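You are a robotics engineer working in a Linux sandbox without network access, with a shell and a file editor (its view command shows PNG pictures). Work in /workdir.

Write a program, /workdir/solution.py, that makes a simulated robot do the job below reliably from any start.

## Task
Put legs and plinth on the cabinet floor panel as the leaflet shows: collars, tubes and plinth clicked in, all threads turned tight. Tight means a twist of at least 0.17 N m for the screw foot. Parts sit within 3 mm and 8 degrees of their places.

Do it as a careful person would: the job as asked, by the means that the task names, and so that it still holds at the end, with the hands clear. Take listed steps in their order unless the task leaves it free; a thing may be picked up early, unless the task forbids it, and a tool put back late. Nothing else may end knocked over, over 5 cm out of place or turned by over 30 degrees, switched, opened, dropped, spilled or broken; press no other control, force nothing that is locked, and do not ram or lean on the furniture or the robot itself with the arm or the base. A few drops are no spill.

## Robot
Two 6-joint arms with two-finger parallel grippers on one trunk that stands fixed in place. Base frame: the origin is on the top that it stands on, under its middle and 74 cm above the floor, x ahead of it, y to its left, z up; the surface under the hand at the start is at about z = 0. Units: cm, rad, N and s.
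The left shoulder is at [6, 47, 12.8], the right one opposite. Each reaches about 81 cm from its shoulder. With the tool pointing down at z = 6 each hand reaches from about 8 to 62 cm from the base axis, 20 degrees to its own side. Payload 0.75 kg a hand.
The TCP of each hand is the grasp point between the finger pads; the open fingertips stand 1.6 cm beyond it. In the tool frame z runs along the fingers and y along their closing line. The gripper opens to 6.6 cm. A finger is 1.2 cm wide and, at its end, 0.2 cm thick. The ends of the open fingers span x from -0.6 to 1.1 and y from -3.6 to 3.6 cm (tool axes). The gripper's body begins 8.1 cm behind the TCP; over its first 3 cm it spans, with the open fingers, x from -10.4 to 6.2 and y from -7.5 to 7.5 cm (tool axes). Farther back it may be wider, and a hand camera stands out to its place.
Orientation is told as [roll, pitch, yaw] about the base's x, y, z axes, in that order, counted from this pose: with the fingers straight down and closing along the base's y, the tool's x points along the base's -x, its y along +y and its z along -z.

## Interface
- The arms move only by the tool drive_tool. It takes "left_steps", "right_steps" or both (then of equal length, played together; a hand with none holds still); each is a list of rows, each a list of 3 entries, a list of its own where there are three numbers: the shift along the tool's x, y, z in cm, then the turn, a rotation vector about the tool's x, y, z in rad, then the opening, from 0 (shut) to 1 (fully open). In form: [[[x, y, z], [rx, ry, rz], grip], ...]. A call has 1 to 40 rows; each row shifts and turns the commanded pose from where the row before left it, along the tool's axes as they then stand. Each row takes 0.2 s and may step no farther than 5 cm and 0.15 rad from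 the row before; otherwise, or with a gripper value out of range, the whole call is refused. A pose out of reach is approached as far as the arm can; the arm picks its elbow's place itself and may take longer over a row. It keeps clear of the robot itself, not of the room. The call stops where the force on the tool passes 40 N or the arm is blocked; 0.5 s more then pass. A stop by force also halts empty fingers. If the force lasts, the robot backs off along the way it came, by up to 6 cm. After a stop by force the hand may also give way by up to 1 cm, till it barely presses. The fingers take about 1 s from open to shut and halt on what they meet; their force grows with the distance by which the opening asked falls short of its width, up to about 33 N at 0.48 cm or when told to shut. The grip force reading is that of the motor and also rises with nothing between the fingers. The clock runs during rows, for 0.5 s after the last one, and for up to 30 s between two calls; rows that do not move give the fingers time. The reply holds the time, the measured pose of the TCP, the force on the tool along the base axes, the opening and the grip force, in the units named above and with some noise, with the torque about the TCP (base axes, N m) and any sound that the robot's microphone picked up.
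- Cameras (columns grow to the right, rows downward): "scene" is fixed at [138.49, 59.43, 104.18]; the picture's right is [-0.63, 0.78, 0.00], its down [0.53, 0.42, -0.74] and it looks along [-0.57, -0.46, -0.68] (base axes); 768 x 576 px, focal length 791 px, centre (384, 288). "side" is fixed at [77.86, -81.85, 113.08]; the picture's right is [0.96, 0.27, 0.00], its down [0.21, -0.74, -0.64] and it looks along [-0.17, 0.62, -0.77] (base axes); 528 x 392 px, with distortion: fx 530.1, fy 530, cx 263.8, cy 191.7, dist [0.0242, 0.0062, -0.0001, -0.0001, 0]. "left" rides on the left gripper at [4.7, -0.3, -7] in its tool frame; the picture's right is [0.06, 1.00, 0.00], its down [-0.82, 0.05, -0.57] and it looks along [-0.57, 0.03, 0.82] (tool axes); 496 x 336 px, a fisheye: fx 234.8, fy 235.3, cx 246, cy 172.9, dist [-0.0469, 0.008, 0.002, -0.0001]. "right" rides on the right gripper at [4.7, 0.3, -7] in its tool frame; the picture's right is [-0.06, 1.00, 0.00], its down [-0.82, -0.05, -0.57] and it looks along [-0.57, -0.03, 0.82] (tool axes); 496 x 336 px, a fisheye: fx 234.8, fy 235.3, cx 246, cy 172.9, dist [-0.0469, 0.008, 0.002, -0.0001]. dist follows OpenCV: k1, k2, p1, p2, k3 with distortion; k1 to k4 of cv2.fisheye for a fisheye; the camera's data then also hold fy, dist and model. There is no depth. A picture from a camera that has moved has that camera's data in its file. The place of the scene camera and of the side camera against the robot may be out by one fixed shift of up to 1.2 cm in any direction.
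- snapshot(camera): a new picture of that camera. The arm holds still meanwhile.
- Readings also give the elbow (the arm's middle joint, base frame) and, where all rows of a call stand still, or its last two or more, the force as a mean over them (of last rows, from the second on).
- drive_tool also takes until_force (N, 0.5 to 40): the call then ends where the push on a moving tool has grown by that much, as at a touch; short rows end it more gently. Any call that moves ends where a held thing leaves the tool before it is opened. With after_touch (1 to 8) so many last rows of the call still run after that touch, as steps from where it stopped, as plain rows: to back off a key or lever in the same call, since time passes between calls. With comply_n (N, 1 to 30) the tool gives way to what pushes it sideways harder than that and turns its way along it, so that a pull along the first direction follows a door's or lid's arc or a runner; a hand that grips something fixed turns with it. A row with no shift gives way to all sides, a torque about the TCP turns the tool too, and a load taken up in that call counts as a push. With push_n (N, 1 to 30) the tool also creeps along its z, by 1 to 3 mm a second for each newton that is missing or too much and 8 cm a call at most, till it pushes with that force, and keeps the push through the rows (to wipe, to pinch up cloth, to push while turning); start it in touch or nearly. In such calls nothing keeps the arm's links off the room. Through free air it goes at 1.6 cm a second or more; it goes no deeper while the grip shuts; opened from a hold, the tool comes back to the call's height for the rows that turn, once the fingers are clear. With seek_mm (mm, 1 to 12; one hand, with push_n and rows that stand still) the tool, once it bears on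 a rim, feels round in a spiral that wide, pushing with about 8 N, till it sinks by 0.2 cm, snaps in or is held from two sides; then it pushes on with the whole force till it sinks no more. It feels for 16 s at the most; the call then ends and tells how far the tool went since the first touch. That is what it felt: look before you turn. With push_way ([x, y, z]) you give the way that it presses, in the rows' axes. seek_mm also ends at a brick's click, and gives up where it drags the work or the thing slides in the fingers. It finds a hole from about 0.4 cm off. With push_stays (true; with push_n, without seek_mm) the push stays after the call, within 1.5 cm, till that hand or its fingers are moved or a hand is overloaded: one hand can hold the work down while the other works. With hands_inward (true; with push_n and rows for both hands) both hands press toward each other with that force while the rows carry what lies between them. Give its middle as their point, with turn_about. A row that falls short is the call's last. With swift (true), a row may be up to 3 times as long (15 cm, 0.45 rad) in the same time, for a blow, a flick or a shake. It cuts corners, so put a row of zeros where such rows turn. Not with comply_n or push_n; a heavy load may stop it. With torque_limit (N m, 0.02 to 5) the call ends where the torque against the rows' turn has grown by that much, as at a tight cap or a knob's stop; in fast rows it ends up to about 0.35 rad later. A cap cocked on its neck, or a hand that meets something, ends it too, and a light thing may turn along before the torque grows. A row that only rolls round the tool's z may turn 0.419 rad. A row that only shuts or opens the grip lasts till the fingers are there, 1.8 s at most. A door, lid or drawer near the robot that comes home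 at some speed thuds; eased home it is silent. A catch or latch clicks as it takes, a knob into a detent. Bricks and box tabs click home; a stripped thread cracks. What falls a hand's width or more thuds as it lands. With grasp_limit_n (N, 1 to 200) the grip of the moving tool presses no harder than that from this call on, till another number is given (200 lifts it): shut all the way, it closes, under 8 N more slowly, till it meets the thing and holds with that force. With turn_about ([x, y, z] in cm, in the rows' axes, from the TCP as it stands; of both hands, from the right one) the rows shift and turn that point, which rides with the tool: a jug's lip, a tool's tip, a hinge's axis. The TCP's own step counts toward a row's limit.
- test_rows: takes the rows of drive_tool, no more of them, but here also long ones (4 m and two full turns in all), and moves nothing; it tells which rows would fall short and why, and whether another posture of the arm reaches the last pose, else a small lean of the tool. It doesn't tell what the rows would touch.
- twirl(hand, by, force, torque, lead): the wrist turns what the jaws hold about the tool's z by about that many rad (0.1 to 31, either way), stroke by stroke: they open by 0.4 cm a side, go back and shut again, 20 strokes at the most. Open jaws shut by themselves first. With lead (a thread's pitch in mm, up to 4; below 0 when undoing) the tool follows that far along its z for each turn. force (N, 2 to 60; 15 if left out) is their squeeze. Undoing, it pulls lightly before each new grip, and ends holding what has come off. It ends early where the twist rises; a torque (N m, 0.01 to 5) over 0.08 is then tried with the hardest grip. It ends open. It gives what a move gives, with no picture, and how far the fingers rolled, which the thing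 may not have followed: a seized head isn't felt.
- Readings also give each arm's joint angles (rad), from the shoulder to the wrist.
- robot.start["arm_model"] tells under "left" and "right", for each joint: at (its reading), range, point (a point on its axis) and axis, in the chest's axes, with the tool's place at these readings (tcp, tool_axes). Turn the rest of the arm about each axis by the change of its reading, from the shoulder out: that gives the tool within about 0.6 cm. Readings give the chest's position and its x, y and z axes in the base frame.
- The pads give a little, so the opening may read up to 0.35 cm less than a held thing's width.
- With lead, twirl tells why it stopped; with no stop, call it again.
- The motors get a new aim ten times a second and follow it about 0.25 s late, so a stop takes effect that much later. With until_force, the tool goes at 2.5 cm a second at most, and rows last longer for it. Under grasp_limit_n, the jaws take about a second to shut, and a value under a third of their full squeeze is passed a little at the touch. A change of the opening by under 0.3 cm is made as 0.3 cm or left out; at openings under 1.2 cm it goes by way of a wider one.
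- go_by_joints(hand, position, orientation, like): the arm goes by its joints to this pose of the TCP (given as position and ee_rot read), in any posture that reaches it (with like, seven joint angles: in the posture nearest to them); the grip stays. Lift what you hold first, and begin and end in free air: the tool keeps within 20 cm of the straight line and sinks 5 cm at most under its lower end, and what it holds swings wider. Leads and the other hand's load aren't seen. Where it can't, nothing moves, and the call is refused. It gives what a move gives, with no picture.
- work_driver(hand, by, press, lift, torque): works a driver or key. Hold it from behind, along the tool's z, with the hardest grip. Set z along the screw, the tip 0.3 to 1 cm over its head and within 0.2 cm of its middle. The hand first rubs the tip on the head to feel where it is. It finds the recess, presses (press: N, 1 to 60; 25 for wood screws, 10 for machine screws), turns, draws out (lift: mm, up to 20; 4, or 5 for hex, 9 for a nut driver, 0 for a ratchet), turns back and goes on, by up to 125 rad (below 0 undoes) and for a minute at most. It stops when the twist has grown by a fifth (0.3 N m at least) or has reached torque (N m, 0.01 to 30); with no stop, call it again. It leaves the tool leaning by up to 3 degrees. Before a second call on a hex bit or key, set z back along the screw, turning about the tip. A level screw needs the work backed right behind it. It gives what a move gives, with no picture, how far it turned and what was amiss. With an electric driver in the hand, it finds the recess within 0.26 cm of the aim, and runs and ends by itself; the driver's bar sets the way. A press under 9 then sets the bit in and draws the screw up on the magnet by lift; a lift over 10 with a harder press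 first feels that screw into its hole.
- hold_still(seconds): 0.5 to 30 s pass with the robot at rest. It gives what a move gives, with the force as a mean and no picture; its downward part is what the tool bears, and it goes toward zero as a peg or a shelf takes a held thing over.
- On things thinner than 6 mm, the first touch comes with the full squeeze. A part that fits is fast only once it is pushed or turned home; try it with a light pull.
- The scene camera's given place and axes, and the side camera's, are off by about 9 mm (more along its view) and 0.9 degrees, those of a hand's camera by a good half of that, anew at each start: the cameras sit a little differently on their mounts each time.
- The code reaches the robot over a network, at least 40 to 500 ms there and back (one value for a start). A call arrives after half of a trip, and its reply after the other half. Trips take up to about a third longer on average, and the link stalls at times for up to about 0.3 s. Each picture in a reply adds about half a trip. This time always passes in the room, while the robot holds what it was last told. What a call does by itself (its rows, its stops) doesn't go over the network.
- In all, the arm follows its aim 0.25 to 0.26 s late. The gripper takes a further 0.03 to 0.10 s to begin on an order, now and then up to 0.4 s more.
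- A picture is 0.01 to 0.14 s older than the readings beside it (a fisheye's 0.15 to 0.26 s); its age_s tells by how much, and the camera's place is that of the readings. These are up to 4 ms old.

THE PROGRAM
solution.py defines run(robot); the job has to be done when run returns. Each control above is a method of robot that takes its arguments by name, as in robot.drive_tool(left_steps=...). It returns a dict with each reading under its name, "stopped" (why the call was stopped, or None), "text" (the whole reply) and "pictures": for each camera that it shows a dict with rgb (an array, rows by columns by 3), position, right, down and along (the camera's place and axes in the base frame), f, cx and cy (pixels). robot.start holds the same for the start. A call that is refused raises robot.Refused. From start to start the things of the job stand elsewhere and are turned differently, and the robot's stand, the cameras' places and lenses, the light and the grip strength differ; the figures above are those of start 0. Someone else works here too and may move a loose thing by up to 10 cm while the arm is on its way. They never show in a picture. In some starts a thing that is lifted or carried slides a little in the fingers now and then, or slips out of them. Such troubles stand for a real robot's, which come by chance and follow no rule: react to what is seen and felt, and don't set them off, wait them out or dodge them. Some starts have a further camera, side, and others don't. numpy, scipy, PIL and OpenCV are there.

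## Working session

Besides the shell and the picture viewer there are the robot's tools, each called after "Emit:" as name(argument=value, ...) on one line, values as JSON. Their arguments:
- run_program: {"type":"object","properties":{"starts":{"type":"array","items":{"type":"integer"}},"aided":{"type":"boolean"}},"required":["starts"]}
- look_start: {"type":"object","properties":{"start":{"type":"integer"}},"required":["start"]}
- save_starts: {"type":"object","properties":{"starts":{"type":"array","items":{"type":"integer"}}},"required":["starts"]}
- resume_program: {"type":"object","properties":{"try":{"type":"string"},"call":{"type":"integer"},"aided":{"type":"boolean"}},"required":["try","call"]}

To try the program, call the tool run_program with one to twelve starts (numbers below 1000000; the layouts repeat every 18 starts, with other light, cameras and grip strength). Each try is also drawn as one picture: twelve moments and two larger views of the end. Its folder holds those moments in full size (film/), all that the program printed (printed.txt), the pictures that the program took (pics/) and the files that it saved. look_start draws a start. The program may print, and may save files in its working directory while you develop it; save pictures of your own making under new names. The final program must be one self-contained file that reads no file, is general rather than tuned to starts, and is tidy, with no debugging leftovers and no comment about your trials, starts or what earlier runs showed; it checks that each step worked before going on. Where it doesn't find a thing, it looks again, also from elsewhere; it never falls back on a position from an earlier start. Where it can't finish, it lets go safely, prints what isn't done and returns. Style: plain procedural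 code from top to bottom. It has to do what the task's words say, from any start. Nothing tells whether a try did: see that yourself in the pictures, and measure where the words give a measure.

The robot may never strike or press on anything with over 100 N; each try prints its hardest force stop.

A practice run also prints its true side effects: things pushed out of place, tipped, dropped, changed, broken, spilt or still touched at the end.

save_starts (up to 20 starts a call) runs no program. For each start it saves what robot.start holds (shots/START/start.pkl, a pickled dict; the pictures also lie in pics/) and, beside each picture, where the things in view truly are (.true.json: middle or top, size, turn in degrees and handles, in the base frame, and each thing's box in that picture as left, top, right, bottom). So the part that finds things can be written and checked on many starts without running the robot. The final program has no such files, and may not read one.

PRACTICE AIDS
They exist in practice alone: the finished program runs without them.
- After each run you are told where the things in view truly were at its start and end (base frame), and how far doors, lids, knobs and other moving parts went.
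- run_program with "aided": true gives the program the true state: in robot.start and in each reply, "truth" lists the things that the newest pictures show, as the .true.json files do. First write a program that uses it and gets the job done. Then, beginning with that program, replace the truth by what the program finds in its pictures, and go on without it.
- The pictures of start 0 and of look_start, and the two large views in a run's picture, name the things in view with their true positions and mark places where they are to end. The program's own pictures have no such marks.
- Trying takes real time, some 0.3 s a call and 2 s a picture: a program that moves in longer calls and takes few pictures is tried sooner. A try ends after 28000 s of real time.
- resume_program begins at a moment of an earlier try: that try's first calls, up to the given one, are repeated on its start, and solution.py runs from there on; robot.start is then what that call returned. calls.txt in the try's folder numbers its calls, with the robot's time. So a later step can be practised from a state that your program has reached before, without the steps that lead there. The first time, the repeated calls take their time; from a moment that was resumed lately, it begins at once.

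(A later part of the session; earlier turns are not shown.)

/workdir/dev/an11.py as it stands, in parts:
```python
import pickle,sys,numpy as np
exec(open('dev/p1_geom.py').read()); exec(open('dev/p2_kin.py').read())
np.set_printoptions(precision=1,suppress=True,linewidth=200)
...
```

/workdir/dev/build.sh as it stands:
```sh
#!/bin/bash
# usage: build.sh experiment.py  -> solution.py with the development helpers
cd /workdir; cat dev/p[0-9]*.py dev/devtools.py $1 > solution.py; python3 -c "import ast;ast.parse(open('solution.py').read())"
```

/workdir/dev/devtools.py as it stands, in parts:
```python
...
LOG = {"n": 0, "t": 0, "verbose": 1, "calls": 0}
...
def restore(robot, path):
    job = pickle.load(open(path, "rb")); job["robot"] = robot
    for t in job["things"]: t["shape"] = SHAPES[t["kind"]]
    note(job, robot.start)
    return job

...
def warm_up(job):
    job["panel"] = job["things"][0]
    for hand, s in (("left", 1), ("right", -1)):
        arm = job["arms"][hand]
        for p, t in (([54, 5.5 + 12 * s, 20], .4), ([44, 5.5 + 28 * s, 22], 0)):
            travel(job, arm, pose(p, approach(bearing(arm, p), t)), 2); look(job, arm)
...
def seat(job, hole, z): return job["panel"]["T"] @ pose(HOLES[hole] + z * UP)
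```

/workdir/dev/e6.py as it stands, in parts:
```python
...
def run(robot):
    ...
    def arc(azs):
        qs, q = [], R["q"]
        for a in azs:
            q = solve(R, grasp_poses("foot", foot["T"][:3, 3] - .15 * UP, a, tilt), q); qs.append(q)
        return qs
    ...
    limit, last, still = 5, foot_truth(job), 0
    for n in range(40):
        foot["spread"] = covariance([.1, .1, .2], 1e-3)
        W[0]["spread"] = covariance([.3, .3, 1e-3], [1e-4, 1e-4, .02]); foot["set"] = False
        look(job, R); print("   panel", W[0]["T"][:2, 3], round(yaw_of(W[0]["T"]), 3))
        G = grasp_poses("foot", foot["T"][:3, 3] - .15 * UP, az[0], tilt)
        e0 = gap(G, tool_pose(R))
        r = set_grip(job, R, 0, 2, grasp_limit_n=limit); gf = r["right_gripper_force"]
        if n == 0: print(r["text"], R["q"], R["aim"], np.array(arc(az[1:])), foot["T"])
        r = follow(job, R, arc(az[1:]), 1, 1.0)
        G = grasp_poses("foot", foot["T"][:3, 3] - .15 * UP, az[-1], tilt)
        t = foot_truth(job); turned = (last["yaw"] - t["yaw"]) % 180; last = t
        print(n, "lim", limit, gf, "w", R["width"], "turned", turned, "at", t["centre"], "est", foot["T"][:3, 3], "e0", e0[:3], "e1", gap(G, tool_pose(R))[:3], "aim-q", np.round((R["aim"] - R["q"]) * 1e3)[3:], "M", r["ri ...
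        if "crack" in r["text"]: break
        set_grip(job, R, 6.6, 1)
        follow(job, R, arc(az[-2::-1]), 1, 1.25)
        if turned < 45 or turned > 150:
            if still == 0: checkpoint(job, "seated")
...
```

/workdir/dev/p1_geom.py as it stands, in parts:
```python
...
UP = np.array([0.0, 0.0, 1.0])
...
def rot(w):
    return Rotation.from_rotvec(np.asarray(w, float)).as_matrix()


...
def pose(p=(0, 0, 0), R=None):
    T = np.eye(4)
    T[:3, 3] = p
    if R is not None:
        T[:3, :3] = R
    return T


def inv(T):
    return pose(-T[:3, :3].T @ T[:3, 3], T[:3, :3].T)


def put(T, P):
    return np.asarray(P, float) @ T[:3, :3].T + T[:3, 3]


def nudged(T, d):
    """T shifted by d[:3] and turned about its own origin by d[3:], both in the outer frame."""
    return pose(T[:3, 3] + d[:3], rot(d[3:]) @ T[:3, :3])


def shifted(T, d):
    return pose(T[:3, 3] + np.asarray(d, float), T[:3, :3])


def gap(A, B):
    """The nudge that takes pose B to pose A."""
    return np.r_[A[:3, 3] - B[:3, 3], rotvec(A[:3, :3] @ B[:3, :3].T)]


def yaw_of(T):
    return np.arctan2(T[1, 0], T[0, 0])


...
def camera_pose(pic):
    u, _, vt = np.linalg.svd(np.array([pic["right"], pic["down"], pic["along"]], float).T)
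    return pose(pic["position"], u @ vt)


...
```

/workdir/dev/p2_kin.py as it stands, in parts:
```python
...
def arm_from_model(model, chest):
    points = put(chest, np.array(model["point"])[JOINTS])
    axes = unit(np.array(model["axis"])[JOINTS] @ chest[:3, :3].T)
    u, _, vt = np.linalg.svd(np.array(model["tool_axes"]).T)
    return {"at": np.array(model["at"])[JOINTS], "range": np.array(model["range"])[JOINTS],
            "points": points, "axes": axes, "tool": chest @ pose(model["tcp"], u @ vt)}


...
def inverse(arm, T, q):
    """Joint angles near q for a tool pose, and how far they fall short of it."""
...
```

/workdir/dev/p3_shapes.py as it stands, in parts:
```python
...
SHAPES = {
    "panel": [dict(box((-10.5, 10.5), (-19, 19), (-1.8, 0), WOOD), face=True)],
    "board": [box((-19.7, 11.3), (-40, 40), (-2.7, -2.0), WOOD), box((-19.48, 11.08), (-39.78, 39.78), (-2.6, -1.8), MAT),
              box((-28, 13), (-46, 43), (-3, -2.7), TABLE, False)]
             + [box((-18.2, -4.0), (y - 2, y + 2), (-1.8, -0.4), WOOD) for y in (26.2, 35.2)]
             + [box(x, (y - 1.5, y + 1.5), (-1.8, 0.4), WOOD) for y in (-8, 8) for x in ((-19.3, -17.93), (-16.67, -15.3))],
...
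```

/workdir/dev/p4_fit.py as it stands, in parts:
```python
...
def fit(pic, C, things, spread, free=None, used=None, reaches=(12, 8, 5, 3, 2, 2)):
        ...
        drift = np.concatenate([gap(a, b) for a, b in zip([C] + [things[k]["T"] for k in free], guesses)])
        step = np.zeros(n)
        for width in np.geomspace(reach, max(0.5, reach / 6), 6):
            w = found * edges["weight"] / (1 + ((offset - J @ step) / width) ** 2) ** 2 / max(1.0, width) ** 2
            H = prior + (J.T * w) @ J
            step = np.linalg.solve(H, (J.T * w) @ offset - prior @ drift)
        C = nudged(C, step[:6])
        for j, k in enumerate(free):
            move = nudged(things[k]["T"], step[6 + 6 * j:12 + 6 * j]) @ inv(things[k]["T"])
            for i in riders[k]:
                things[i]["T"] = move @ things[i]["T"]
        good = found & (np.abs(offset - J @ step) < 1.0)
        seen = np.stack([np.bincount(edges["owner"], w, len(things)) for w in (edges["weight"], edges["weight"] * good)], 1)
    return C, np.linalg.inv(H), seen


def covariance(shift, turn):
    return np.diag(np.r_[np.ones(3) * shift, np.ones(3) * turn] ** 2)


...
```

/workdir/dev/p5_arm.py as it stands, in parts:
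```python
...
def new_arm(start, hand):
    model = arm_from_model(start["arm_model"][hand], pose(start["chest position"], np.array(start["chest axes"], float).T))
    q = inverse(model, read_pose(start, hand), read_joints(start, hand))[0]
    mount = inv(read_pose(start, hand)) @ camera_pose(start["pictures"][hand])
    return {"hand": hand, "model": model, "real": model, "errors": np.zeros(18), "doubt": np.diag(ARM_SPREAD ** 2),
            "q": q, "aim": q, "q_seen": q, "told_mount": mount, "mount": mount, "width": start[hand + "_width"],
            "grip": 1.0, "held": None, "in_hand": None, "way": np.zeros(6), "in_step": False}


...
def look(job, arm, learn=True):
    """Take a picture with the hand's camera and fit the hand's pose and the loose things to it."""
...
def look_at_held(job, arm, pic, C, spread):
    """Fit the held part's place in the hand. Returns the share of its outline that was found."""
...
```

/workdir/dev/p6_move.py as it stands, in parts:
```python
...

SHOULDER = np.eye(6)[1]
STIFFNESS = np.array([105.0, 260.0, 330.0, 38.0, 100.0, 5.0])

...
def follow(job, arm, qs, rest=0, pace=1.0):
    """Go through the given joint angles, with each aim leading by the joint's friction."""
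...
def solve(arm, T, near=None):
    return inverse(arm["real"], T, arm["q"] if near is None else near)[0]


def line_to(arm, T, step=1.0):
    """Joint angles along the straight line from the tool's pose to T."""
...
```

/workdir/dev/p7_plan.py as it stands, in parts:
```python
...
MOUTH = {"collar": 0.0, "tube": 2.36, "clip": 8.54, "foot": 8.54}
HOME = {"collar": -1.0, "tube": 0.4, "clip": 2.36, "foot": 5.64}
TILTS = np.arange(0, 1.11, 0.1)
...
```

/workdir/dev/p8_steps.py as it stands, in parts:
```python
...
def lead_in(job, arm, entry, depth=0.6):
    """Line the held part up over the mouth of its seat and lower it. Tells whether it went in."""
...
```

```bash
cd /workdir; python3 - <<'EOF'
def sub(path,a,b):
    s=open(path).read(); assert a in s,(path,a); open(path,'w').write(s.replace(a,b))
sub('dev/p4_fit.py','''            move = nudged(things[k]["T"], step[6 + 6 * j:12 + 6 * j]) @ inv(things[k]["T"])
''','''            origin = things[k]["T"][:3, 3]
            move = nudged(pose(origin), step[6 + 6 * j:12 + 6 * j]) @ pose(-origin)
''')
sub('dev/p1_geom.py','''def inv(T):
    return pose(-T[:3, :3].T @ T[:3, 3], T[:3, :3].T)
''','''def inv(T):
    return np.linalg.inv(T)


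def frame(p, axes):
    """The pose at p whose axes are nearest to the three given ones."""
    u, _, vt = np.linalg.svd(np.array(axes, float).T)
    return pose(p, u @ vt)
''')
sub('dev/p1_geom.py','''    u, _, vt = np.linalg.svd(np.array([pic["right"], pic["down"], pic["along"]], float).T)
    return pose(pic["position"], u @ vt)
''','''    return frame(pic["position"], [pic["right"], pic["down"], pic["along"]])
''')
sub('dev/p2_kin.py','''    u, _, vt = np.linalg.svd(np.array(model["tool_axes"]).T)
''','')
sub('dev/p2_kin.py','pose(model["tcp"], u @ vt)','frame(model["tcp"], model["tool_axes"])')
sub('dev/p5_arm.py','pose(start["chest position"], np.array(start["chest axes"], float).T)','frame(start["chest position"], start["chest axes"])')
sub('dev/p6_move.py','''    return inverse(arm["real"], T, arm["q"] if near is None else near)[0]
''','''    q, short = inverse(arm["real"], T, arm["q"] if near is None else near)
    if not short < 1.5:
        raise Setback(f"the {arm['hand']} arm does not reach {T[:3, 3].round(1)}")
    return q
''')
sub('dev/p6_move.py','SHOULDER = np.eye(6)[1]\n','''class Setback(Exception):
    """A step went otherwise than planned."""


SHOULDER = np.eye(6)[1]
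''')
sub('dev/e6.py','''        if n == 0: print(r["text"], R["q"], R["aim"], np.array(arc(az[1:])), foot["T"])\n        r = follow(job, R, arc(az[1:]), 1, 1.0)''','        r = follow(job, R, arc(az[1:]), 1, 1.25)')
sub('dev/devtools.py','''    for t in job["things"]: t["shape"] = SHAPES[t["kind"]]
''','''    for t in job["things"]: t["shape"] = SHAPES[t["kind"]]; t["T"] = frame(t["T"][:3, 3], t["T"][:3, :3].T)
''')
sub('dev/devtools.py','([54, 5.5 + 12 * s, 20], .4), ([44, 5.5 + 28 * s, 22], 0)','([52, 14 * s, 18], .5), ([44, 5.5 + 28 * s, 22], 0.1)')
EOF
dev/build.sh dev/e6.py
```

```text
(no output)
```

Emit:
resume_program(try="runs/011_start12", call=115, aided=true)

```text
start 12: the program ran to its end; ended at 517 s after 124 calls; force stops 0; side effects: none; picture: runs/015_start12/film.png
truly, at the start (base frame, cm): plinth clip middle [63.5, 31.7, 1.7], turned 90.0 degrees; plinth clip middle [63.5, 40.7, 1.7], turned 90.0 degrees; leg collar middle [66.7, -20.5, 2.6], turned 90.0 degrees; leg tube middle [66.7, -29.5, 5.0], turned 90.0 degrees; screw foot middle [52.5, 31.7, 3.0], turned 90.0 degrees; leg collar middle [58.9, -29.5, 2.6], turned 90.0 degrees; leg tube middle [58.9, -20.5, 5.0], turned 90.0 degrees; screw foot middle [43.8, 31.7, 3.0], turned 90.0 degrees; leg collar middle [51.1, -20.5, 2.6], turned 90.0 degrees; leg tube middle [51.1, -29.5, 5.0], turned 90.0 degrees; screw foot middle [52.5, 40.7, 3.0], turned 90.0 degrees; leg collar middle [43.3, -29.5, 2.6], turned 90.0 degrees; leg tube middle [43.3, -20.5, 5.0], turned 90.0 degrees; screw foot middle [43.8, 40.7, 3.0], turned 90.0 degrees; plinth middle [42.9, 5.5, 5.5], turned 90.0 degrees; leg leaflet middle [22.9, 2.3, 13.3], turned 89.0 degrees
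truly, at the end (base frame, cm): plinth clip middle [63.6, 31.7, 1.7], turned 90.0 degrees; plinth clip middle [63.6, 40.7, 1.7], turned 90.0 degrees; leg collar middle [66.4, -22.3, 2.6], turned 115.0 degrees; leg tube middle [66.7, -29.5, 5.0], turned 90.0 degrees; screw foot middle [52.5, 31.7, 3.0], turned 90.0 degrees; leg collar middle [58.9, -29.5, 2.6], turned 90.0 degrees; leg tube middle [58.9, -20.5, 5.0], turned 90.0 degrees; screw foot middle [43.8, 31.7, 3.0], turned 90.0 degrees; leg collar middle [51.1, -20.5, 2.6], turned 90.0 degrees; leg tube middle [51.1, -29.5, 5.0], turned 90.0 degrees; screw foot middle [53.1, -8.7, 10.6], turned 38.0 degrees; leg collar middle [53.1, -8.7, 3.4], turned 64.0 degrees; leg tube middle [53.1, -8.7, 7.2], turned 59.0 degrees; screw foot middle [43.8, 40.7, 3.0], turned 90.0 degrees; plinth middle [42.9, 5.5, 5.5], turned 90.0 degrees; cabinet floor panel middle [62.9, 1.2, 1.8], turned 60.0 degrees
 [56.1, -8.0, 10.6] est [56.13 -8.09  8.62] e0 [0.06 0.09 0.08] e1 [ 0.27 -0.12  0.14] aim-q [  2.  10. -10.] M [0.18, -0.18, 0.29] F [-17.8, -20.9, -0.5]
CHECKPOINT seated t 407.4
  look #14 t=406.1 seen [283. 230.] change [ 0.    0.   -0.01] [-0.  0.  0.]
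   panel [59.52  5.53] 0.005
13 lim 7 8.4 w 5.09 turned 0.0 at [56.1, -8.0, 10.6] est [56.12 -8.1   8.6 ] e0 [0.09 0.05 0.19] e1 [ 0.41 -0.12  0.16] aim-q [  2.  12. -13.] M [0.25, -0.29, 0.35] F [-18.2, -21.6, 1.1]
  look #15 t=423.4 seen [285. 233.] change [ 0.    0.   -0.01] [-0.  0. -0.]
   panel [59.51  5.51] 0.005
14 lim 9 7.7 w 5.09 turned 0.0 at [56.0, -8.0, 10.6] est [56.11 -8.1   8.6 ] e0 [0.13 0.   0.15] e1 [ 0.34 -0.09  0.15] aim-q [  5.  17. -11.] M [0.3, -0.2, 0.43] F [-17.4, -18.8, 0.7]
  look #16 t=438.7 seen [283. 225.] change [0.01 0.   0.03] [ 0. -0. -0.]
   panel [59.45  5.5 ] 0.006
15 lim 12 9.5 w 5.09 turned 0.0 at [56.0, -8.0, 10.6] est [56.08 -8.12  8.59] e0 [0.14 0.15 0.11] e1 [ 0.24 -0.1   0.15] aim-q [ 4. 16. -5.] M [0.39, -0.1, 0.5] F [-16.1, -18.7, -0.5]
  look #17 t=454.0 seen [292. 241.] change [-0.01 -0.   -0.  ] [-0.  0.  0.]
   panel [59.55  5.51] 0.003
16 lim 16 15.3 w 5.04 turned 0.0 at [55.9, -8.0, 10.6] est [56.12 -8.11  8.61] e0 [0.19 0.13 0.23] e1 [ 0.34 -0.07  0.19] aim-q [ 1. 19. -0.] M [0.26, -0.06, 0.61] F [-15.3, -18.6, -0.8]
  look #18 t=469.5 seen [285. 232.] change [ 0.02  0.01 -0.01] [-0. -0.  0.]
   panel [59.49  5.46] -0.001
17 lim 22 19.7 w 5.04 turned 0.0 at [55.8, -8.1, 10.6] est [56.02 -8.13  8.6 ] e0 [-0.02  0.18  0.15] e1 [ 0.27 -0.05  0.18] aim-q [ 6. 16.  1.] M [0.31, -0.09, 0.65] F [-10.0, -12.0, 0.5]
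  look #19 t=485.0 seen [285. 236.] change [ 0.02 -0.   -0.01] [-0. -0.  0.]
   panel [59.43  5.42] -0.005
18 lim 30 32.4 w 4.61 turned 4.0 at [54.4, -8.1, 10.6] est [55.91 -8.13  8.59] e0 [0.03 0.17 0.2 ] e1 [-0.04  0.19  0.17] aim-q [ 9. 12.  9.] M [0.33, -0.35, 0.95] F [-15.9, -21.6, 0.0]
  look #20 t=501.0 seen [286.  51.] change [0.01 0.   0.  ] [ 0. -0.  0.]
   panel [58.79  5.3 ] -0.022
  drive t 509.3 [56.37 -9.12 13.42] F [-1.2, -0.6, -0.6] w 0.0 stopped in row 23 (right hand): the held thing left the tool; the commanded pose is now the measured one ['stopped in row 23 (right hand): the held thing left the tool; the commanded pose is now the measured one']
19 lim 33 32.5 w 0.0 turned 26.0 at [53.1, -8.7, 10.6] est [55.91 -8.13  8.57] e0 [ 0.64 -0.59  0.19] e1 [-0.74  1.02 -0.6 ] aim-q [0. 0. 0.] M [0.13, -0.06, 0.11] F [-1.2, -0.6, -0.6]
```

```bash
cd /workdir; grep -v "look #" runs/015_start12/printed.txt | cut -c1-240 | head -70
```

```text
clear [1.8 1.8 1.8 1.8 1.8 1.8 1.8 1.8 1.8 1.8 1.8 1.8 1.8] [57.4 56.1 55.  54.1 53.4 53.  52.8 52.9 53.2 53.9 54.7 55.8 57. ]
   panel [59.45  5.63] 0.008
0 lim 5 3.8 w 5.06 turned 86.0 at [56.0, -7.9, 11.4] est [56.09 -7.99  9.5 ] e0 [-0.1  -0.27  0.15] e1 [ 0.14 -0.1   0.3 ] aim-q [-8. 14. -3.] M [0.46, -0.15, 0.3] F [-17.5, -20.6, 0.3]
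   panel [59.46  5.6 ] 0.006
1 lim 5 7.5 w 5.06 turned 91.0 at [56.0, -7.9, 11.3] est [56.08 -8.03  9.42] e0 [-0.06 -0.03 -0.03] e1 [ 0.19 -0.13  0.09] aim-q [-3.  5. -7.] M [0.48, -0.05, 0.25] F [-19.3, -20.1, -0.5]
   panel [59.44  5.59] 0.006
2 lim 5 3.8 w 5.09 turned 89.0 at [56.1, -7.9, 11.3] est [56.06 -8.03  9.35] e0 [-0.02  0.05  0.  ] e1 [ 0.15 -0.12  0.13] aim-q [-4. 18. -4.] M [0.3, -0.1, 0.31] F [-18.3, -19.7, 0.1]
   panel [59.47  5.58] 0.006
3 lim 5 3.4 w 5.09 turned 90.0 at [56.1, -7.9, 11.2] est [56.1  -8.03  9.27] e0 [ 0.05  0.08 -0.03] e1 [ 0.22 -0.11  0.24] aim-q [-2.  9. -8.] M [0.38, -0.11, 0.27] F [-14.8, -17.0, -0.6]
   panel [59.49  5.59] 0.006
4 lim 5 4.0 w 5.09 turned 89.0 at [56.1, -7.9, 11.1] est [56.12 -8.04  9.21] e0 [ 0.08 -0.07  0.05] e1 [ 0.23 -0.13  0.29] aim-q [-2. 10. -6.] M [0.32, -0.08, 0.29] F [-16.9, -18.7, 0.6]
   panel [59.5   5.59] 0.007
5 lim 5 7.0 w 5.06 turned 92.0 at [56.1, -7.9, 11.0] est [56.13 -8.04  9.14] e0 [-0.   -0.02  0.07] e1 [ 0.19 -0.1   0.19] aim-q [-2.  5. -9.] M [0.34, -0.05, 0.29] F [-15.1, -15.5, -0.3]
   panel [59.51  5.58] 0.006
6 lim 5 3.8 w 5.09 turned 88.0 at [56.1, -7.9, 11.0] est [56.13 -8.05  9.07] e0 [-0.05 -0.01  0.05] e1 [ 0.22 -0.11  0.32] aim-q [  1.   9. -12.] M [0.36, -0.1, 0.27] F [-17.0, -19.9, -0.4]
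   panel [59.51  5.57] 0.006
7 lim 5 2.9 w 5.11 turned 89.0 at [56.1, -8.0, 10.9] est [56.14 -8.05  8.98] e0 [ 0.02  0.   -0.02] e1 [ 0.17 -0.09  0.19] aim-q [-2.  4. -9.] M [0.33, -0.06, 0.22] F [-15.6, -16.7, 1.3]
   panel [59.52  5.58] 0.006
8 lim 5 6.1 w 5.06 turned 92.0 at [56.1, -8.0, 10.8] est [56.15 -8.05  8.92] e0 [0.04 0.01 0.02] e1 [ 0.22 -0.07  0.12] aim-q [  4.  10. -17.] M [0.43, -0.08, 0.27] F [-19.2, -21.4, 0.9]
   panel [59.53  5.54] 0.006
9 lim 5 4.3 w 5.09 turned 89.0 at [56.1, -8.0, 10.7] est [56.15 -8.08  8.83] e0 [0.09 0.   0.08] e1 [ 0.28 -0.1   0.27] aim-q [  3.  15. -17.] M [0.35, -0.09, 0.24] F [-17.2, -20.5, -0.3]
   panel [59.52  5.53] 0.006
10 lim 5 3.1 w 5.09 turned 91.0 at [56.1, -8.0, 10.7] est [56.14 -8.08  8.77] e0 [ 0.07 -0.02  0.1 ] e1 [ 0.23 -0.13  0.32] aim-q [  1.  13. -16.] M [0.4, -0.07, 0.28] F [-17.9, -20.8, 0.1]
   panel [59.53  5.51] 0.005
11 lim 5 3.4 w 5.11 turned 84.0 at [56.1, -8.0, 10.6] est [56.14 -8.09  8.67] e0 [ 0.09  0.06 -0.02] e1 [ 0.21 -0.12  0.24] aim-q [ 1. 15. -5.] M [0.33, -0.1, 0.42] F [-16.3, -19.0, -0.9]
   panel [59.51  5.53] 0.005
12 lim 5 6.8 w 5.11 turned 10.0 at [56.1, -8.0, 10.6] est [56.13 -8.09  8.62] e0 [0.06 0.09 0.08] e1 [ 0.27 -0.12  0.14] aim-q [  2.  10. -10.] M [0.18, -0.18, 0.29] F [-17.8, -20.9, -0.5]
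CHECKPOINT seated t 407.4
   panel [59.52  5.53] 0.005
13 lim 7 8.4 w 5.09 turned 0.0 at [56.1, -8.0, 10.6] est [56.12 -8.1   8.6 ] e0 [0.09 0.05 0.19] e1 [ 0.41 -0.12  0.16] aim-q [  2.  12. -13.] M [0.25, -0.29, 0.35] F [-18.2, -21.6, 1.1]
   panel [59.51  5.51] 0.005
14 lim 9 7.7 w 5.09 turned 0.0 at [56.0, -8.0, 10.6] est [56.11 -8.1   8.6 ] e0 [0.13 0.   0.15] e1 [ 0.34 -0.09  0.15] aim-q [  5.  17. -11.] M [0.3, -0.2, 0.43] F [-17.4, -18.8, 0.7]
   panel [59.45  5.5 ] 0.006
15 lim 12 9.5 w 5.09 turned 0.0 at [56.0, -8.0, 10.6] est [56.08 -8.12  8.59] e0 [0.14 0.15 0.11] e1 [ 0.24 -0.1   0.15] aim-q [ 4. 16. -5.] M [0.39, -0.1, 0.5] F [-16.1, -18.7, -0.5]
   panel [59.55  5.51] 0.003
16 lim 16 15.3 w 5.04 turned 0.0 at [55.9, -8.0, 10.6] est [56.12 -8.11  8.61] e0 [0.19 0.13 0.23] e1 [ 0.34 -0.07  0.19] aim-q [ 1. 19. -0.] M [0.26, -0.06, 0.61] F [-15.3, -18.6, -0.8]
   panel [59.49  5.46] -0.001
17 lim 22 19.7 w 5.04 turned 0.0 at [55.8, -8.1, 10.6] est [56.02 -8.13  8.6 ] e0 [-0.02  0.18  0.15] e1 [ 0.27 -0.05  0.18] aim-q [ 6. 16.  1.] M [0.31, -0.09, 0.65] F [-10.0, -12.0, 0.5]
   panel [59.43  5.42] -0.005
18 lim 30 32.4 w 4.61 turned 4.0 at [54.4, -8.1, 10.6] est [55.91 -8.13  8.59] e0 [0.03 0.17 0.2 ] e1 [-0.04  0.19  0.17] aim-q [ 9. 12.  9.] M [0.33, -0.35, 0.95] F [-15.9, -21.6, 0.0]
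   panel [58.79  5.3 ] -0.022
  drive t 509.3 [56.37 -9.12 13.42] F [-1.2, -0.6, -0.6] w 0.0 stopped in row 23 (right hand): the held thing left the tool; the commanded pose is now the measured one ['stopped in row 23 (right hand): the held thing left the tool; the comm
19 lim 33 32.5 w 0.0 turned 26.0 at [53.1, -8.7, 10.6] est [55.91 -8.13  8.57] e0 [ 0.64 -0.59  0.19] e1 [-0.74  1.02 -0.6 ] aim-q [0. 0. 0.] M [0.13, -0.06, 0.11] F [-1.2, -0.6, -0.6]
```

```bash
cd /workdir; sed -i 's/"foot": 5.64}/"foot": 5.9}/' dev/p7_plan.py; cat > dev/e7.py <<'EOF'
def run(robot):
    kind = "tube"
    job = restore(robot, f"/workdir/runs/010_start12/cp_{kind}.pkl"); W = job["things"]; job["panel"] = W[0]
    R = job["arms"]["right"]; part = R["held"]; LOG["verbose"] = 0
    W[5]["set"] = True
    for d, a in [(d, a) for d in (.15, .3) for a in (0, 1.57, 3.14, 4.71)] + [(.22, .65), (.22, 2.2), (.22, 3.8), (.22, 5.4)]:
        W[0]["spread"] = covariance([.2, .2, 1e-3], [1e-4, 1e-4, .01])
        pic, C, _ = look(job, R); look_at_held(job, R, pic, C, covariance(0.2, [0.03, 0.03, 1e-3]))
        entry = pose(seat(job, 0, MOUTH[kind])[:3, 3], rot(UP * yaw_of(part["T"])))
        off = d * np.array([np.cos(a), np.sin(a), 0])
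        ok = lead_in(job, R, shifted(entry, off), 0.3)
        print("RESULT", off, ok, gap(part["T"], entry)[:3], W[0]["T"][:2, 3], job["snaps"])
        if job["snaps"] > 1: break
        follow(job, R, line_to(R, shifted(entry @ inv(R["in_hand"]), 3 * UP)), 1)
EOF
dev/build.sh dev/e7.py
```

```text
(no output)
```

Emit:
resume_program(try="runs/010_start12", call=60, aided=true)

```text
start 12: the program ran to its end; ended at 234 s after 86 calls; force stops 0; side effects: leg tube3 is still touched; picture: runs/016_start12/film.png
truly, at the start (base frame, cm): plinth clip middle [63.5, 31.7, 1.7], turned 90.0 degrees; plinth clip middle [63.5, 40.7, 1.7], turned 90.0 degrees; leg collar middle [66.7, -20.5, 2.6], turned 90.0 degrees; leg tube middle [66.7, -29.5, 5.0], turned 90.0 degrees; screw foot middle [52.5, 31.7, 3.0], turned 90.0 degrees; leg collar middle [58.9, -29.5, 2.6], turned 90.0 degrees; leg tube middle [58.9, -20.5, 5.0], turned 90.0 degrees; screw foot middle [43.8, 31.7, 3.0], turned 90.0 degrees; leg collar middle [51.1, -20.5, 2.6], turned 90.0 degrees; leg tube middle [51.1, -29.5, 5.0], turned 90.0 degrees; screw foot middle [52.5, 40.7, 3.0], turned 90.0 degrees; leg collar middle [43.3, -29.5, 2.6], turned 90.0 degrees; leg tube middle [43.3, -20.5, 5.0], turned 90.0 degrees; screw foot middle [43.8, 40.7, 3.0], turned 90.0 degrees; plinth middle [42.9, 5.5, 5.5], turned 90.0 degrees; leg leaflet middle [22.9, 2.3, 13.3], turned 89.0 degrees
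truly, at the end (base frame, cm): plinth clip middle [63.5, 31.7, 1.7], turned 90.0 degrees; plinth clip middle [63.5, 40.7, 1.7], turned 90.0 degrees; leg collar middle [66.7, -20.5, 2.6], turned 90.0 degrees; leg tube middle [66.7, -29.5, 5.0], turned 90.0 degrees; screw foot middle [52.5, 31.7, 3.0], turned 90.0 degrees; leg collar middle [58.9, -29.5, 2.6], turned 90.0 degrees; leg tube middle [58.9, -20.5, 5.0], turned 90.0 degrees; screw foot middle [43.8, 31.7, 3.0], turned 90.0 degrees; leg collar middle [51.1, -20.5, 2.6], turned 90.0 degrees; leg tube middle [51.1, -29.5, 5.0], turned 90.0 degrees; screw foot middle [52.5, 40.7, 3.0], turned 90.0 degrees; leg collar middle [55.9, -7.9, 3.4], turned 94.0 degrees; leg tube middle [56.1, -8.0, 12.1], turned 90.0 degrees; screw foot middle [43.8, 40.7, 3.0], turned 90.0 degrees; plinth middle [42.8, 5.5, 5.5], turned 90.0 degrees; cabinet floor panel middle [59.4, 5.6, 1.8], turned 90.0 degrees
 [ 0.03 -0.07 -0.78 -0.02  0.01 -0.  ]
RESULT [-0.15  0.    0.  ] True [-0.12 -0.07 -0.78] [59.32  5.62] 1
  look #7 t=135.2 seen [359. 323.] change [ 0.01  0.01 -0.03] [-0.  0. -0.]
  held #8 t=135.2 seen [68. 40.] change [0.05 0.02 0.  ] [ 0.  -0.2 -0. ]
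  led in [ 0.04  0.05 -0.28 -0.    0.01 -0.  ]
RESULT [-0.   -0.15  0.  ] True [ 0.04 -0.1  -0.28] [59.32  5.62] 1
  look #9 t=147.5 seen [356. 316.] change [ 0.01  0.   -0.01] [-0. -0. -0.]
  held #10 t=147.5 seen [68. 51.] change [-0.02  0.01  0.  ] [0.2 0.2 0. ]
  led in [ 0.02  0.05  0.04 -0.    0.   -0.  ]
RESULT [0.3 0.  0. ] False [0.32 0.05 0.04] [59.34  5.62] 1
  look #11 t=155.1 seen [346. 308.] change [0.02 0.01 0.01] [ 0. -0. -0.]
  held #12 t=155.1 seen [67. 43.] change [-0.01 -0.   -0.  ] [-0.   0.1 -0. ]
  led in [ 0.19  0.17  0.04  0.   -0.01  0.  ]
RESULT [0.  0.3 0. ] False [0.19 0.47 0.04] [59.33  5.62] 1
  look #13 t=167.4 seen [354. 320.] change [ 0.    0.01 -0.  ] [ 0.  0. -0.]
  held #14 t=167.4 seen [69. 38.] change [ 0.01  0.01 -0.  ] [ 0.1 -0.1  0. ]
  led in [ 0.01  0.03 -0.12 -0.    0.01 -0.  ]
RESULT [-0.3  0.   0. ] False [-0.29  0.04 -0.12] [59.34  5.62] 1
  look #15 t=179.5 seen [354. 317.] change [ 0.   -0.01  0.03] [-0.  -0.1 -0. ]
  held #16 t=179.5 seen [69. 49.] change [0.01 0.01 0.  ] [ 0.1 -0.1 -0. ]
  led in [-0.15  0.01 -0.11 -0.    0.01 -0.01]
RESULT [-0.  -0.3  0. ] False [-0.15 -0.29 -0.11] [59.34  5.63] 1
  look #17 t=191.6 seen [347. 312.] change [ 0.   -0.01  0.02] [-0. -0. -0.]
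  held #18 t=191.6 seen [65. 47.] change [-0.02 -0.    0.  ] [0.  0.1 0. ]
  led in [ 0.1   0.06  0.07 -0.   -0.01  0.01]
RESULT [0.18 0.13 0.  ] False [0.27 0.19 0.07] [59.34  5.62] 1
  look #19 t=199.9 seen [349. 319.] change [ 0.    0.01 -0.01] [-0.  0.  0.]
  held #20 t=199.9 seen [67. 39.] change [ 0.01 -0.01 -0.  ] [-0.1 -0.1 -0. ]
  led in [-0.08 -0.26 -0.18 -0.02  0.   -0.01]
RESULT [-0.13  0.18  0.  ] False [-0.2  -0.08 -0.18] [59.34  5.62] 1
  look #21 t=212.2 seen [350. 311.] change [-0.02 -0.01 -0.01] [-0.  0. -0.]
  held #22 t=212.2 seen [68. 48.] change [-0.01  0.01  0.  ] [ 0.1  0.1 -0. ]
  led in [-0.04  0.04 -0.25 -0.    0.01 -0.01]
RESULT [-0.17 -0.13  0.  ] False [-0.22 -0.09 -0.25] [59.36  5.62] 1
  look #23 t=221.2 seen [349. 324.] change [-0.    0.   -0.01] [-0.  0. -0.]
  held #24 t=221.2 seen [67. 37.] change [ 0.02  0.   -0.  ] [-0.  -0.1  0. ]
  led in [ 0.2  -0.12  0.04 -0.01 -0.   -0.01]
RESULT [ 0.14 -0.17  0.  ] False [ 0.34 -0.29  0.04] [59.34  5.63] 1
```

```bash
cd /workdir; grep "RESULT\|held #" runs/016_start12/printed.txt | cut -c1-240 | head -70
```

```text
  held #2 t=0 seen [65. 44.] change [0.01 0.   0.  ] [ 0.  -0.1  0. ]
RESULT [0.15 0.   0.  ] False [0.23 0.02 0.02] [59.28  5.6 ] 1
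  held #4 t=119.0 seen [68. 41.] change [ 0.01  0.01 -0.  ] [ 0.1 -0.2 -0. ]
RESULT [0.   0.15 0.  ] False [ 0.06  0.07 -0.15] [59.29  5.62] 1
  held #6 t=128.0 seen [69. 40.] change [-0.01 -0.01 -0.  ] [-0. -0. -0.]
RESULT [-0.15  0.    0.  ] True [-0.12 -0.07 -0.78] [59.32  5.62] 1
  held #8 t=135.2 seen [68. 40.] change [0.05 0.02 0.  ] [ 0.  -0.2 -0. ]
RESULT [-0.   -0.15  0.  ] True [ 0.04 -0.1  -0.28] [59.32  5.62] 1
  held #10 t=147.5 seen [68. 51.] change [-0.02  0.01  0.  ] [0.2 0.2 0. ]
RESULT [0.3 0.  0. ] False [0.32 0.05 0.04] [59.34  5.62] 1
  held #12 t=155.1 seen [67. 43.] change [-0.01 -0.   -0.  ] [-0.   0.1 -0. ]
RESULT [0.  0.3 0. ] False [0.19 0.47 0.04] [59.33  5.62] 1
  held #14 t=167.4 seen [69. 38.] change [ 0.01  0.01 -0.  ] [ 0.1 -0.1  0. ]
RESULT [-0.3  0.   0. ] False [-0.29  0.04 -0.12] [59.34  5.62] 1
  held #16 t=179.5 seen [69. 49.] change [0.01 0.01 0.  ] [ 0.1 -0.1 -0. ]
RESULT [-0.  -0.3  0. ] False [-0.15 -0.29 -0.11] [59.34  5.63] 1
  held #18 t=191.6 seen [65. 47.] change [-0.02 -0.    0.  ] [0.  0.1 0. ]
RESULT [0.18 0.13 0.  ] False [0.27 0.19 0.07] [59.34  5.62] 1
  held #20 t=199.9 seen [67. 39.] change [ 0.01 -0.01 -0.  ] [-0.1 -0.1 -0. ]
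RESULT [-0.13  0.18  0.  ] False [-0.2  -0.08 -0.18] [59.34  5.62] 1
  held #22 t=212.2 seen [68. 48.] change [-0.01  0.01  0.  ] [ 0.1  0.1 -0. ]
RESULT [-0.17 -0.13  0.  ] False [-0.22 -0.09 -0.25] [59.36  5.62] 1
  held #24 t=221.2 seen [67. 37.] change [ 0.02  0.   -0.  ] [-0.  -0.1  0. ]
RESULT [ 0.14 -0.17  0.  ] False [ 0.34 -0.29  0.04] [59.34  5.63] 1
```

```bash
cd /workdir; ls; ls dev; wc -l dev/*.py; cat dev/build.sh
```

```text
dev
pics
runs
shots
solution.py
start0
an1.py
an10.py
an11.py
an2.py
an3.py
an4.py
an5.py
an6.py
an7.py
an8.py
an9.py
ba.py
build.sh
devtools.py
dv.py
e1.py
e2.py
e3.py
e4.py
e5.py
e6.py
e7.py
explore2.py
fing.py
holes0.py
mont.py
p1_geom.py
p2_kin.py
p3_shapes.py
p4_fit.py
p5_arm.py
p6_move.py
p7_plan.py
p8_steps.py
parts.py
plot.py
t1.py
t2.py
t3.py
t4.py
   13 dev/an1.py
   16 dev/an10.py
   11 dev/an11.py
   15 dev/an2.py
   10 dev/an3.py
   22 dev/an4.py
   16 dev/an5.py
   18 dev/an6.py
   14 dev/an7.py
   13 dev/an8.py
   25 dev/an9.py
   41 dev/ba.py
   78 dev/devtools.py
   28 dev/dv.py
   37 dev/e1.py
   31 dev/e2.py
   27 dev/e3.py
   34 dev/e4.py
   21 dev/e5.py
   39 dev/e6.py
   14 dev/e7.py
   49 dev/explore2.py
   41 dev/fing.py
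   26 dev/holes0.py
   13 dev/mont.py
  116 dev/p1_geom.py
   47 dev/p2_kin.py
  175 dev/p3_shapes.py
  162 dev/p4_fit.py
   94 dev/p5_arm.py
  177 dev/p6_move.py
  104 dev/p7_plan.py
   70 dev/p8_steps.py
   37 dev/parts.py
   23 dev/plot.py
   14 dev/t1.py
   11 dev/t2.py
    7 dev/t3.py
   17 dev/t4.py
 1706 total
#!/bin/bash
# usage: build.sh experiment.py  -> solution.py with the development helpers
cd /workdir; cat dev/p[0-9]*.py dev/devtools.py $1 > solution.py; python3 -c "import ast;ast.parse(open('solution.py').read())"
```

```bash
cd /workdir; cat dev/p0*.py 2>/dev/null; cat dev/p1_geom.py dev/p2_kin.py
```

```text
import numpy as np
import cv2
from scipy.spatial import ConvexHull
from scipy.spatial.transform import Rotation

# ---------------------------------------------------------------- poses (cm, rad)

UP = np.array([0.0, 0.0, 1.0])
TOOL_DOWN = np.diag([-1.0, 1.0, -1.0])


def unit(v):
    return v / (np.linalg.norm(v, axis=-1, keepdims=True) + 1e-12)


def rot(w):
    return Rotation.from_rotvec(np.asarray(w, float)).as_matrix()


def rotvec(R):
    return Rotation.from_matrix(R).as_rotvec()


def pose(p=(0, 0, 0), R=None):
    T = np.eye(4)
    T[:3, 3] = p
    if R is not None:
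        T[:3, :3] = R
    return T


def inv(T):
    return np.linalg.inv(T)


def frame(p, axes):
    """The pose at p whose axes are nearest to the three given ones."""
    u, _, vt = np.linalg.svd(np.array(axes, float).T)
    return pose(p, u @ vt)


def put(T, P):
    return np.asarray(P, float) @ T[:3, :3].T + T[:3, 3]


def nudged(T, d):
    """T shifted by d[:3] and turned about its own origin by d[3:], both in the outer frame."""
    return pose(T[:3, 3] + d[:3], rot(d[3:]) @ T[:3, :3])


def shifted(T, d):
    return pose(T[:3, 3] + np.asarray(d, float), T[:3, :3])


def gap(A, B):
    """The nudge that takes pose B to pose A."""
    return np.r_[A[:3, 3] - B[:3, 3], rotvec(A[:3, :3] @ B[:3, :3].T)]


def yaw_of(T):
    return np.arctan2(T[1, 0], T[0, 0])


def lean_of(T):
    return np.arccos(np.clip(T[2, 2], -1, 1))


def wrap(a):
    return (a + np.pi) % (2 * np.pi) - np.pi


# ---------------------------------------------------------------- cameras

def camera_pose(pic):
    return frame(pic["position"], [pic["right"], pic["down"], pic["along"]])


def bend(pic, r):
    """Distance from the picture's centre, in focal lengths, of a ray at angle r to the axis."""
    k = pic.get("dist", np.zeros(5))
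    if pic.get("model") == "fisheye":
        s = r * r
        return r * (1 + s * (k[0] + s * (k[1] + s * (k[2] + s * k[3]))))
    t = np.tan(np.minimum(r, 1.2))
    return t * (1 + t * t * (k[0] + t * t * k[1]))


def project(pic, P):
    """Pixels of points given in the camera's frame."""
    rho = np.hypot(P[..., 0], P[..., 1]) + 1e-9
    s = bend(pic, np.minimum(np.arctan2(rho, P[..., 2]), 1.7)) / rho
    return np.stack([pic["cx"] - 0.5 + pic["f"] * s * P[..., 0],
                     pic["cy"] - 0.5 + pic.get("fy", pic["f"]) * s * P[..., 1]], -1)


def rays(pic, uv):
    """Unit rays in the camera's frame through pixels."""
    x = (uv[..., 0] + 0.5 - pic["cx"]) / pic["f"]
    y = (uv[..., 1] + 0.5 - pic["cy"]) / pic.get("fy", pic["f"])
    d = np.hypot(x, y) + 1e-9
    table = np.linspace(0, 1.5 if pic.get("model") == "fisheye" else 1.1, 1500)
    r = np.interp(d, bend(pic, table), table)
    return np.stack([np.sin(r) * x / d, np.sin(r) * y / d, np.cos(r)], -1)


def in_picture(pic, uv, margin=3):
    h, w = pic["rgb"].shape[:2]
    ok = (uv[..., 0] > margin) & (uv[..., 0] < w - 1 - margin) & (uv[..., 1] > margin) & (uv[..., 1] < h - 1 - margin)
    if pic.get("model") == "fisheye":
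        ok &= np.hypot(uv[..., 0] - pic["cx"], uv[..., 1] - pic["cy"]) < 0.5 * w - 3 - margin
    return ok


def sample(image, uv):
    m = np.ascontiguousarray(uv, np.float32)
    return cv2.remap(image, m, None, cv2.INTER_LINEAR, borderMode=cv2.BORDER_REPLICATE)

# ---------------------------------------------------------------- the arms' kinematics

JOINTS = [0, 1, 3, 4, 5, 6]


def arm_from_model(model, chest):
    points = put(chest, np.array(model["point"])[JOINTS])
    axes = unit(np.array(model["axis"])[JOINTS] @ chest[:3, :3].T)
    return {"at": np.array(model["at"])[JOINTS], "range": np.array(model["range"])[JOINTS],
            "points": points, "axes": axes, "tool": chest @ frame(model["tcp"], model["tool_axes"])}


def forward(arm, q):
    """The tool's pose and its Jacobian at joint angles q."""
    T = np.eye(4)
    points, axes = [], []
    for point, axis, R in zip(arm["points"], arm["axes"], rot(arm["axes"] * (q - arm["at"])[:, None])):
        points.append(put(T, point))
        axes.append(T[:3, :3] @ axis)
        T = T @ pose(point - R @ point, R)
    T = T @ arm["tool"]
    axes = np.array(axes)
    return T, np.vstack([np.cross(axes, T[:3, 3] - np.array(points)).T, axes.T])


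def inverse(arm, T, q):
    """Joint angles near q for a tool pose, and how far they fall short of it."""
    scale = np.array([1, 1, 1, 20, 20, 20.0])
    for _ in range(60):
        now, J = forward(arm, q)
        e = gap(T, now) * scale
        if np.linalg.norm(e) < 1e-3:
            break
        J = J * scale[:, None]
        step = np.linalg.solve(J.T @ J + 0.3 * np.eye(6), J.T @ e)
        q = np.clip(q + step * min(1, 0.3 / (np.abs(step).max() + 1e-9)), arm["range"][:, 0], arm["range"][:, 1])
        q[2] = max(q[2], 0.25)
    return q, np.linalg.norm(e)


def read_pose(reply, hand):
    return pose(reply[hand + "_position"], Rotation.from_euler("xyz", reply[hand + "_ee_rot"]).as_matrix() @ TOOL_DOWN)


def read_joints(reply, hand):
    return np.array(reply[hand + "_joint angles"], float)[JOINTS]
```

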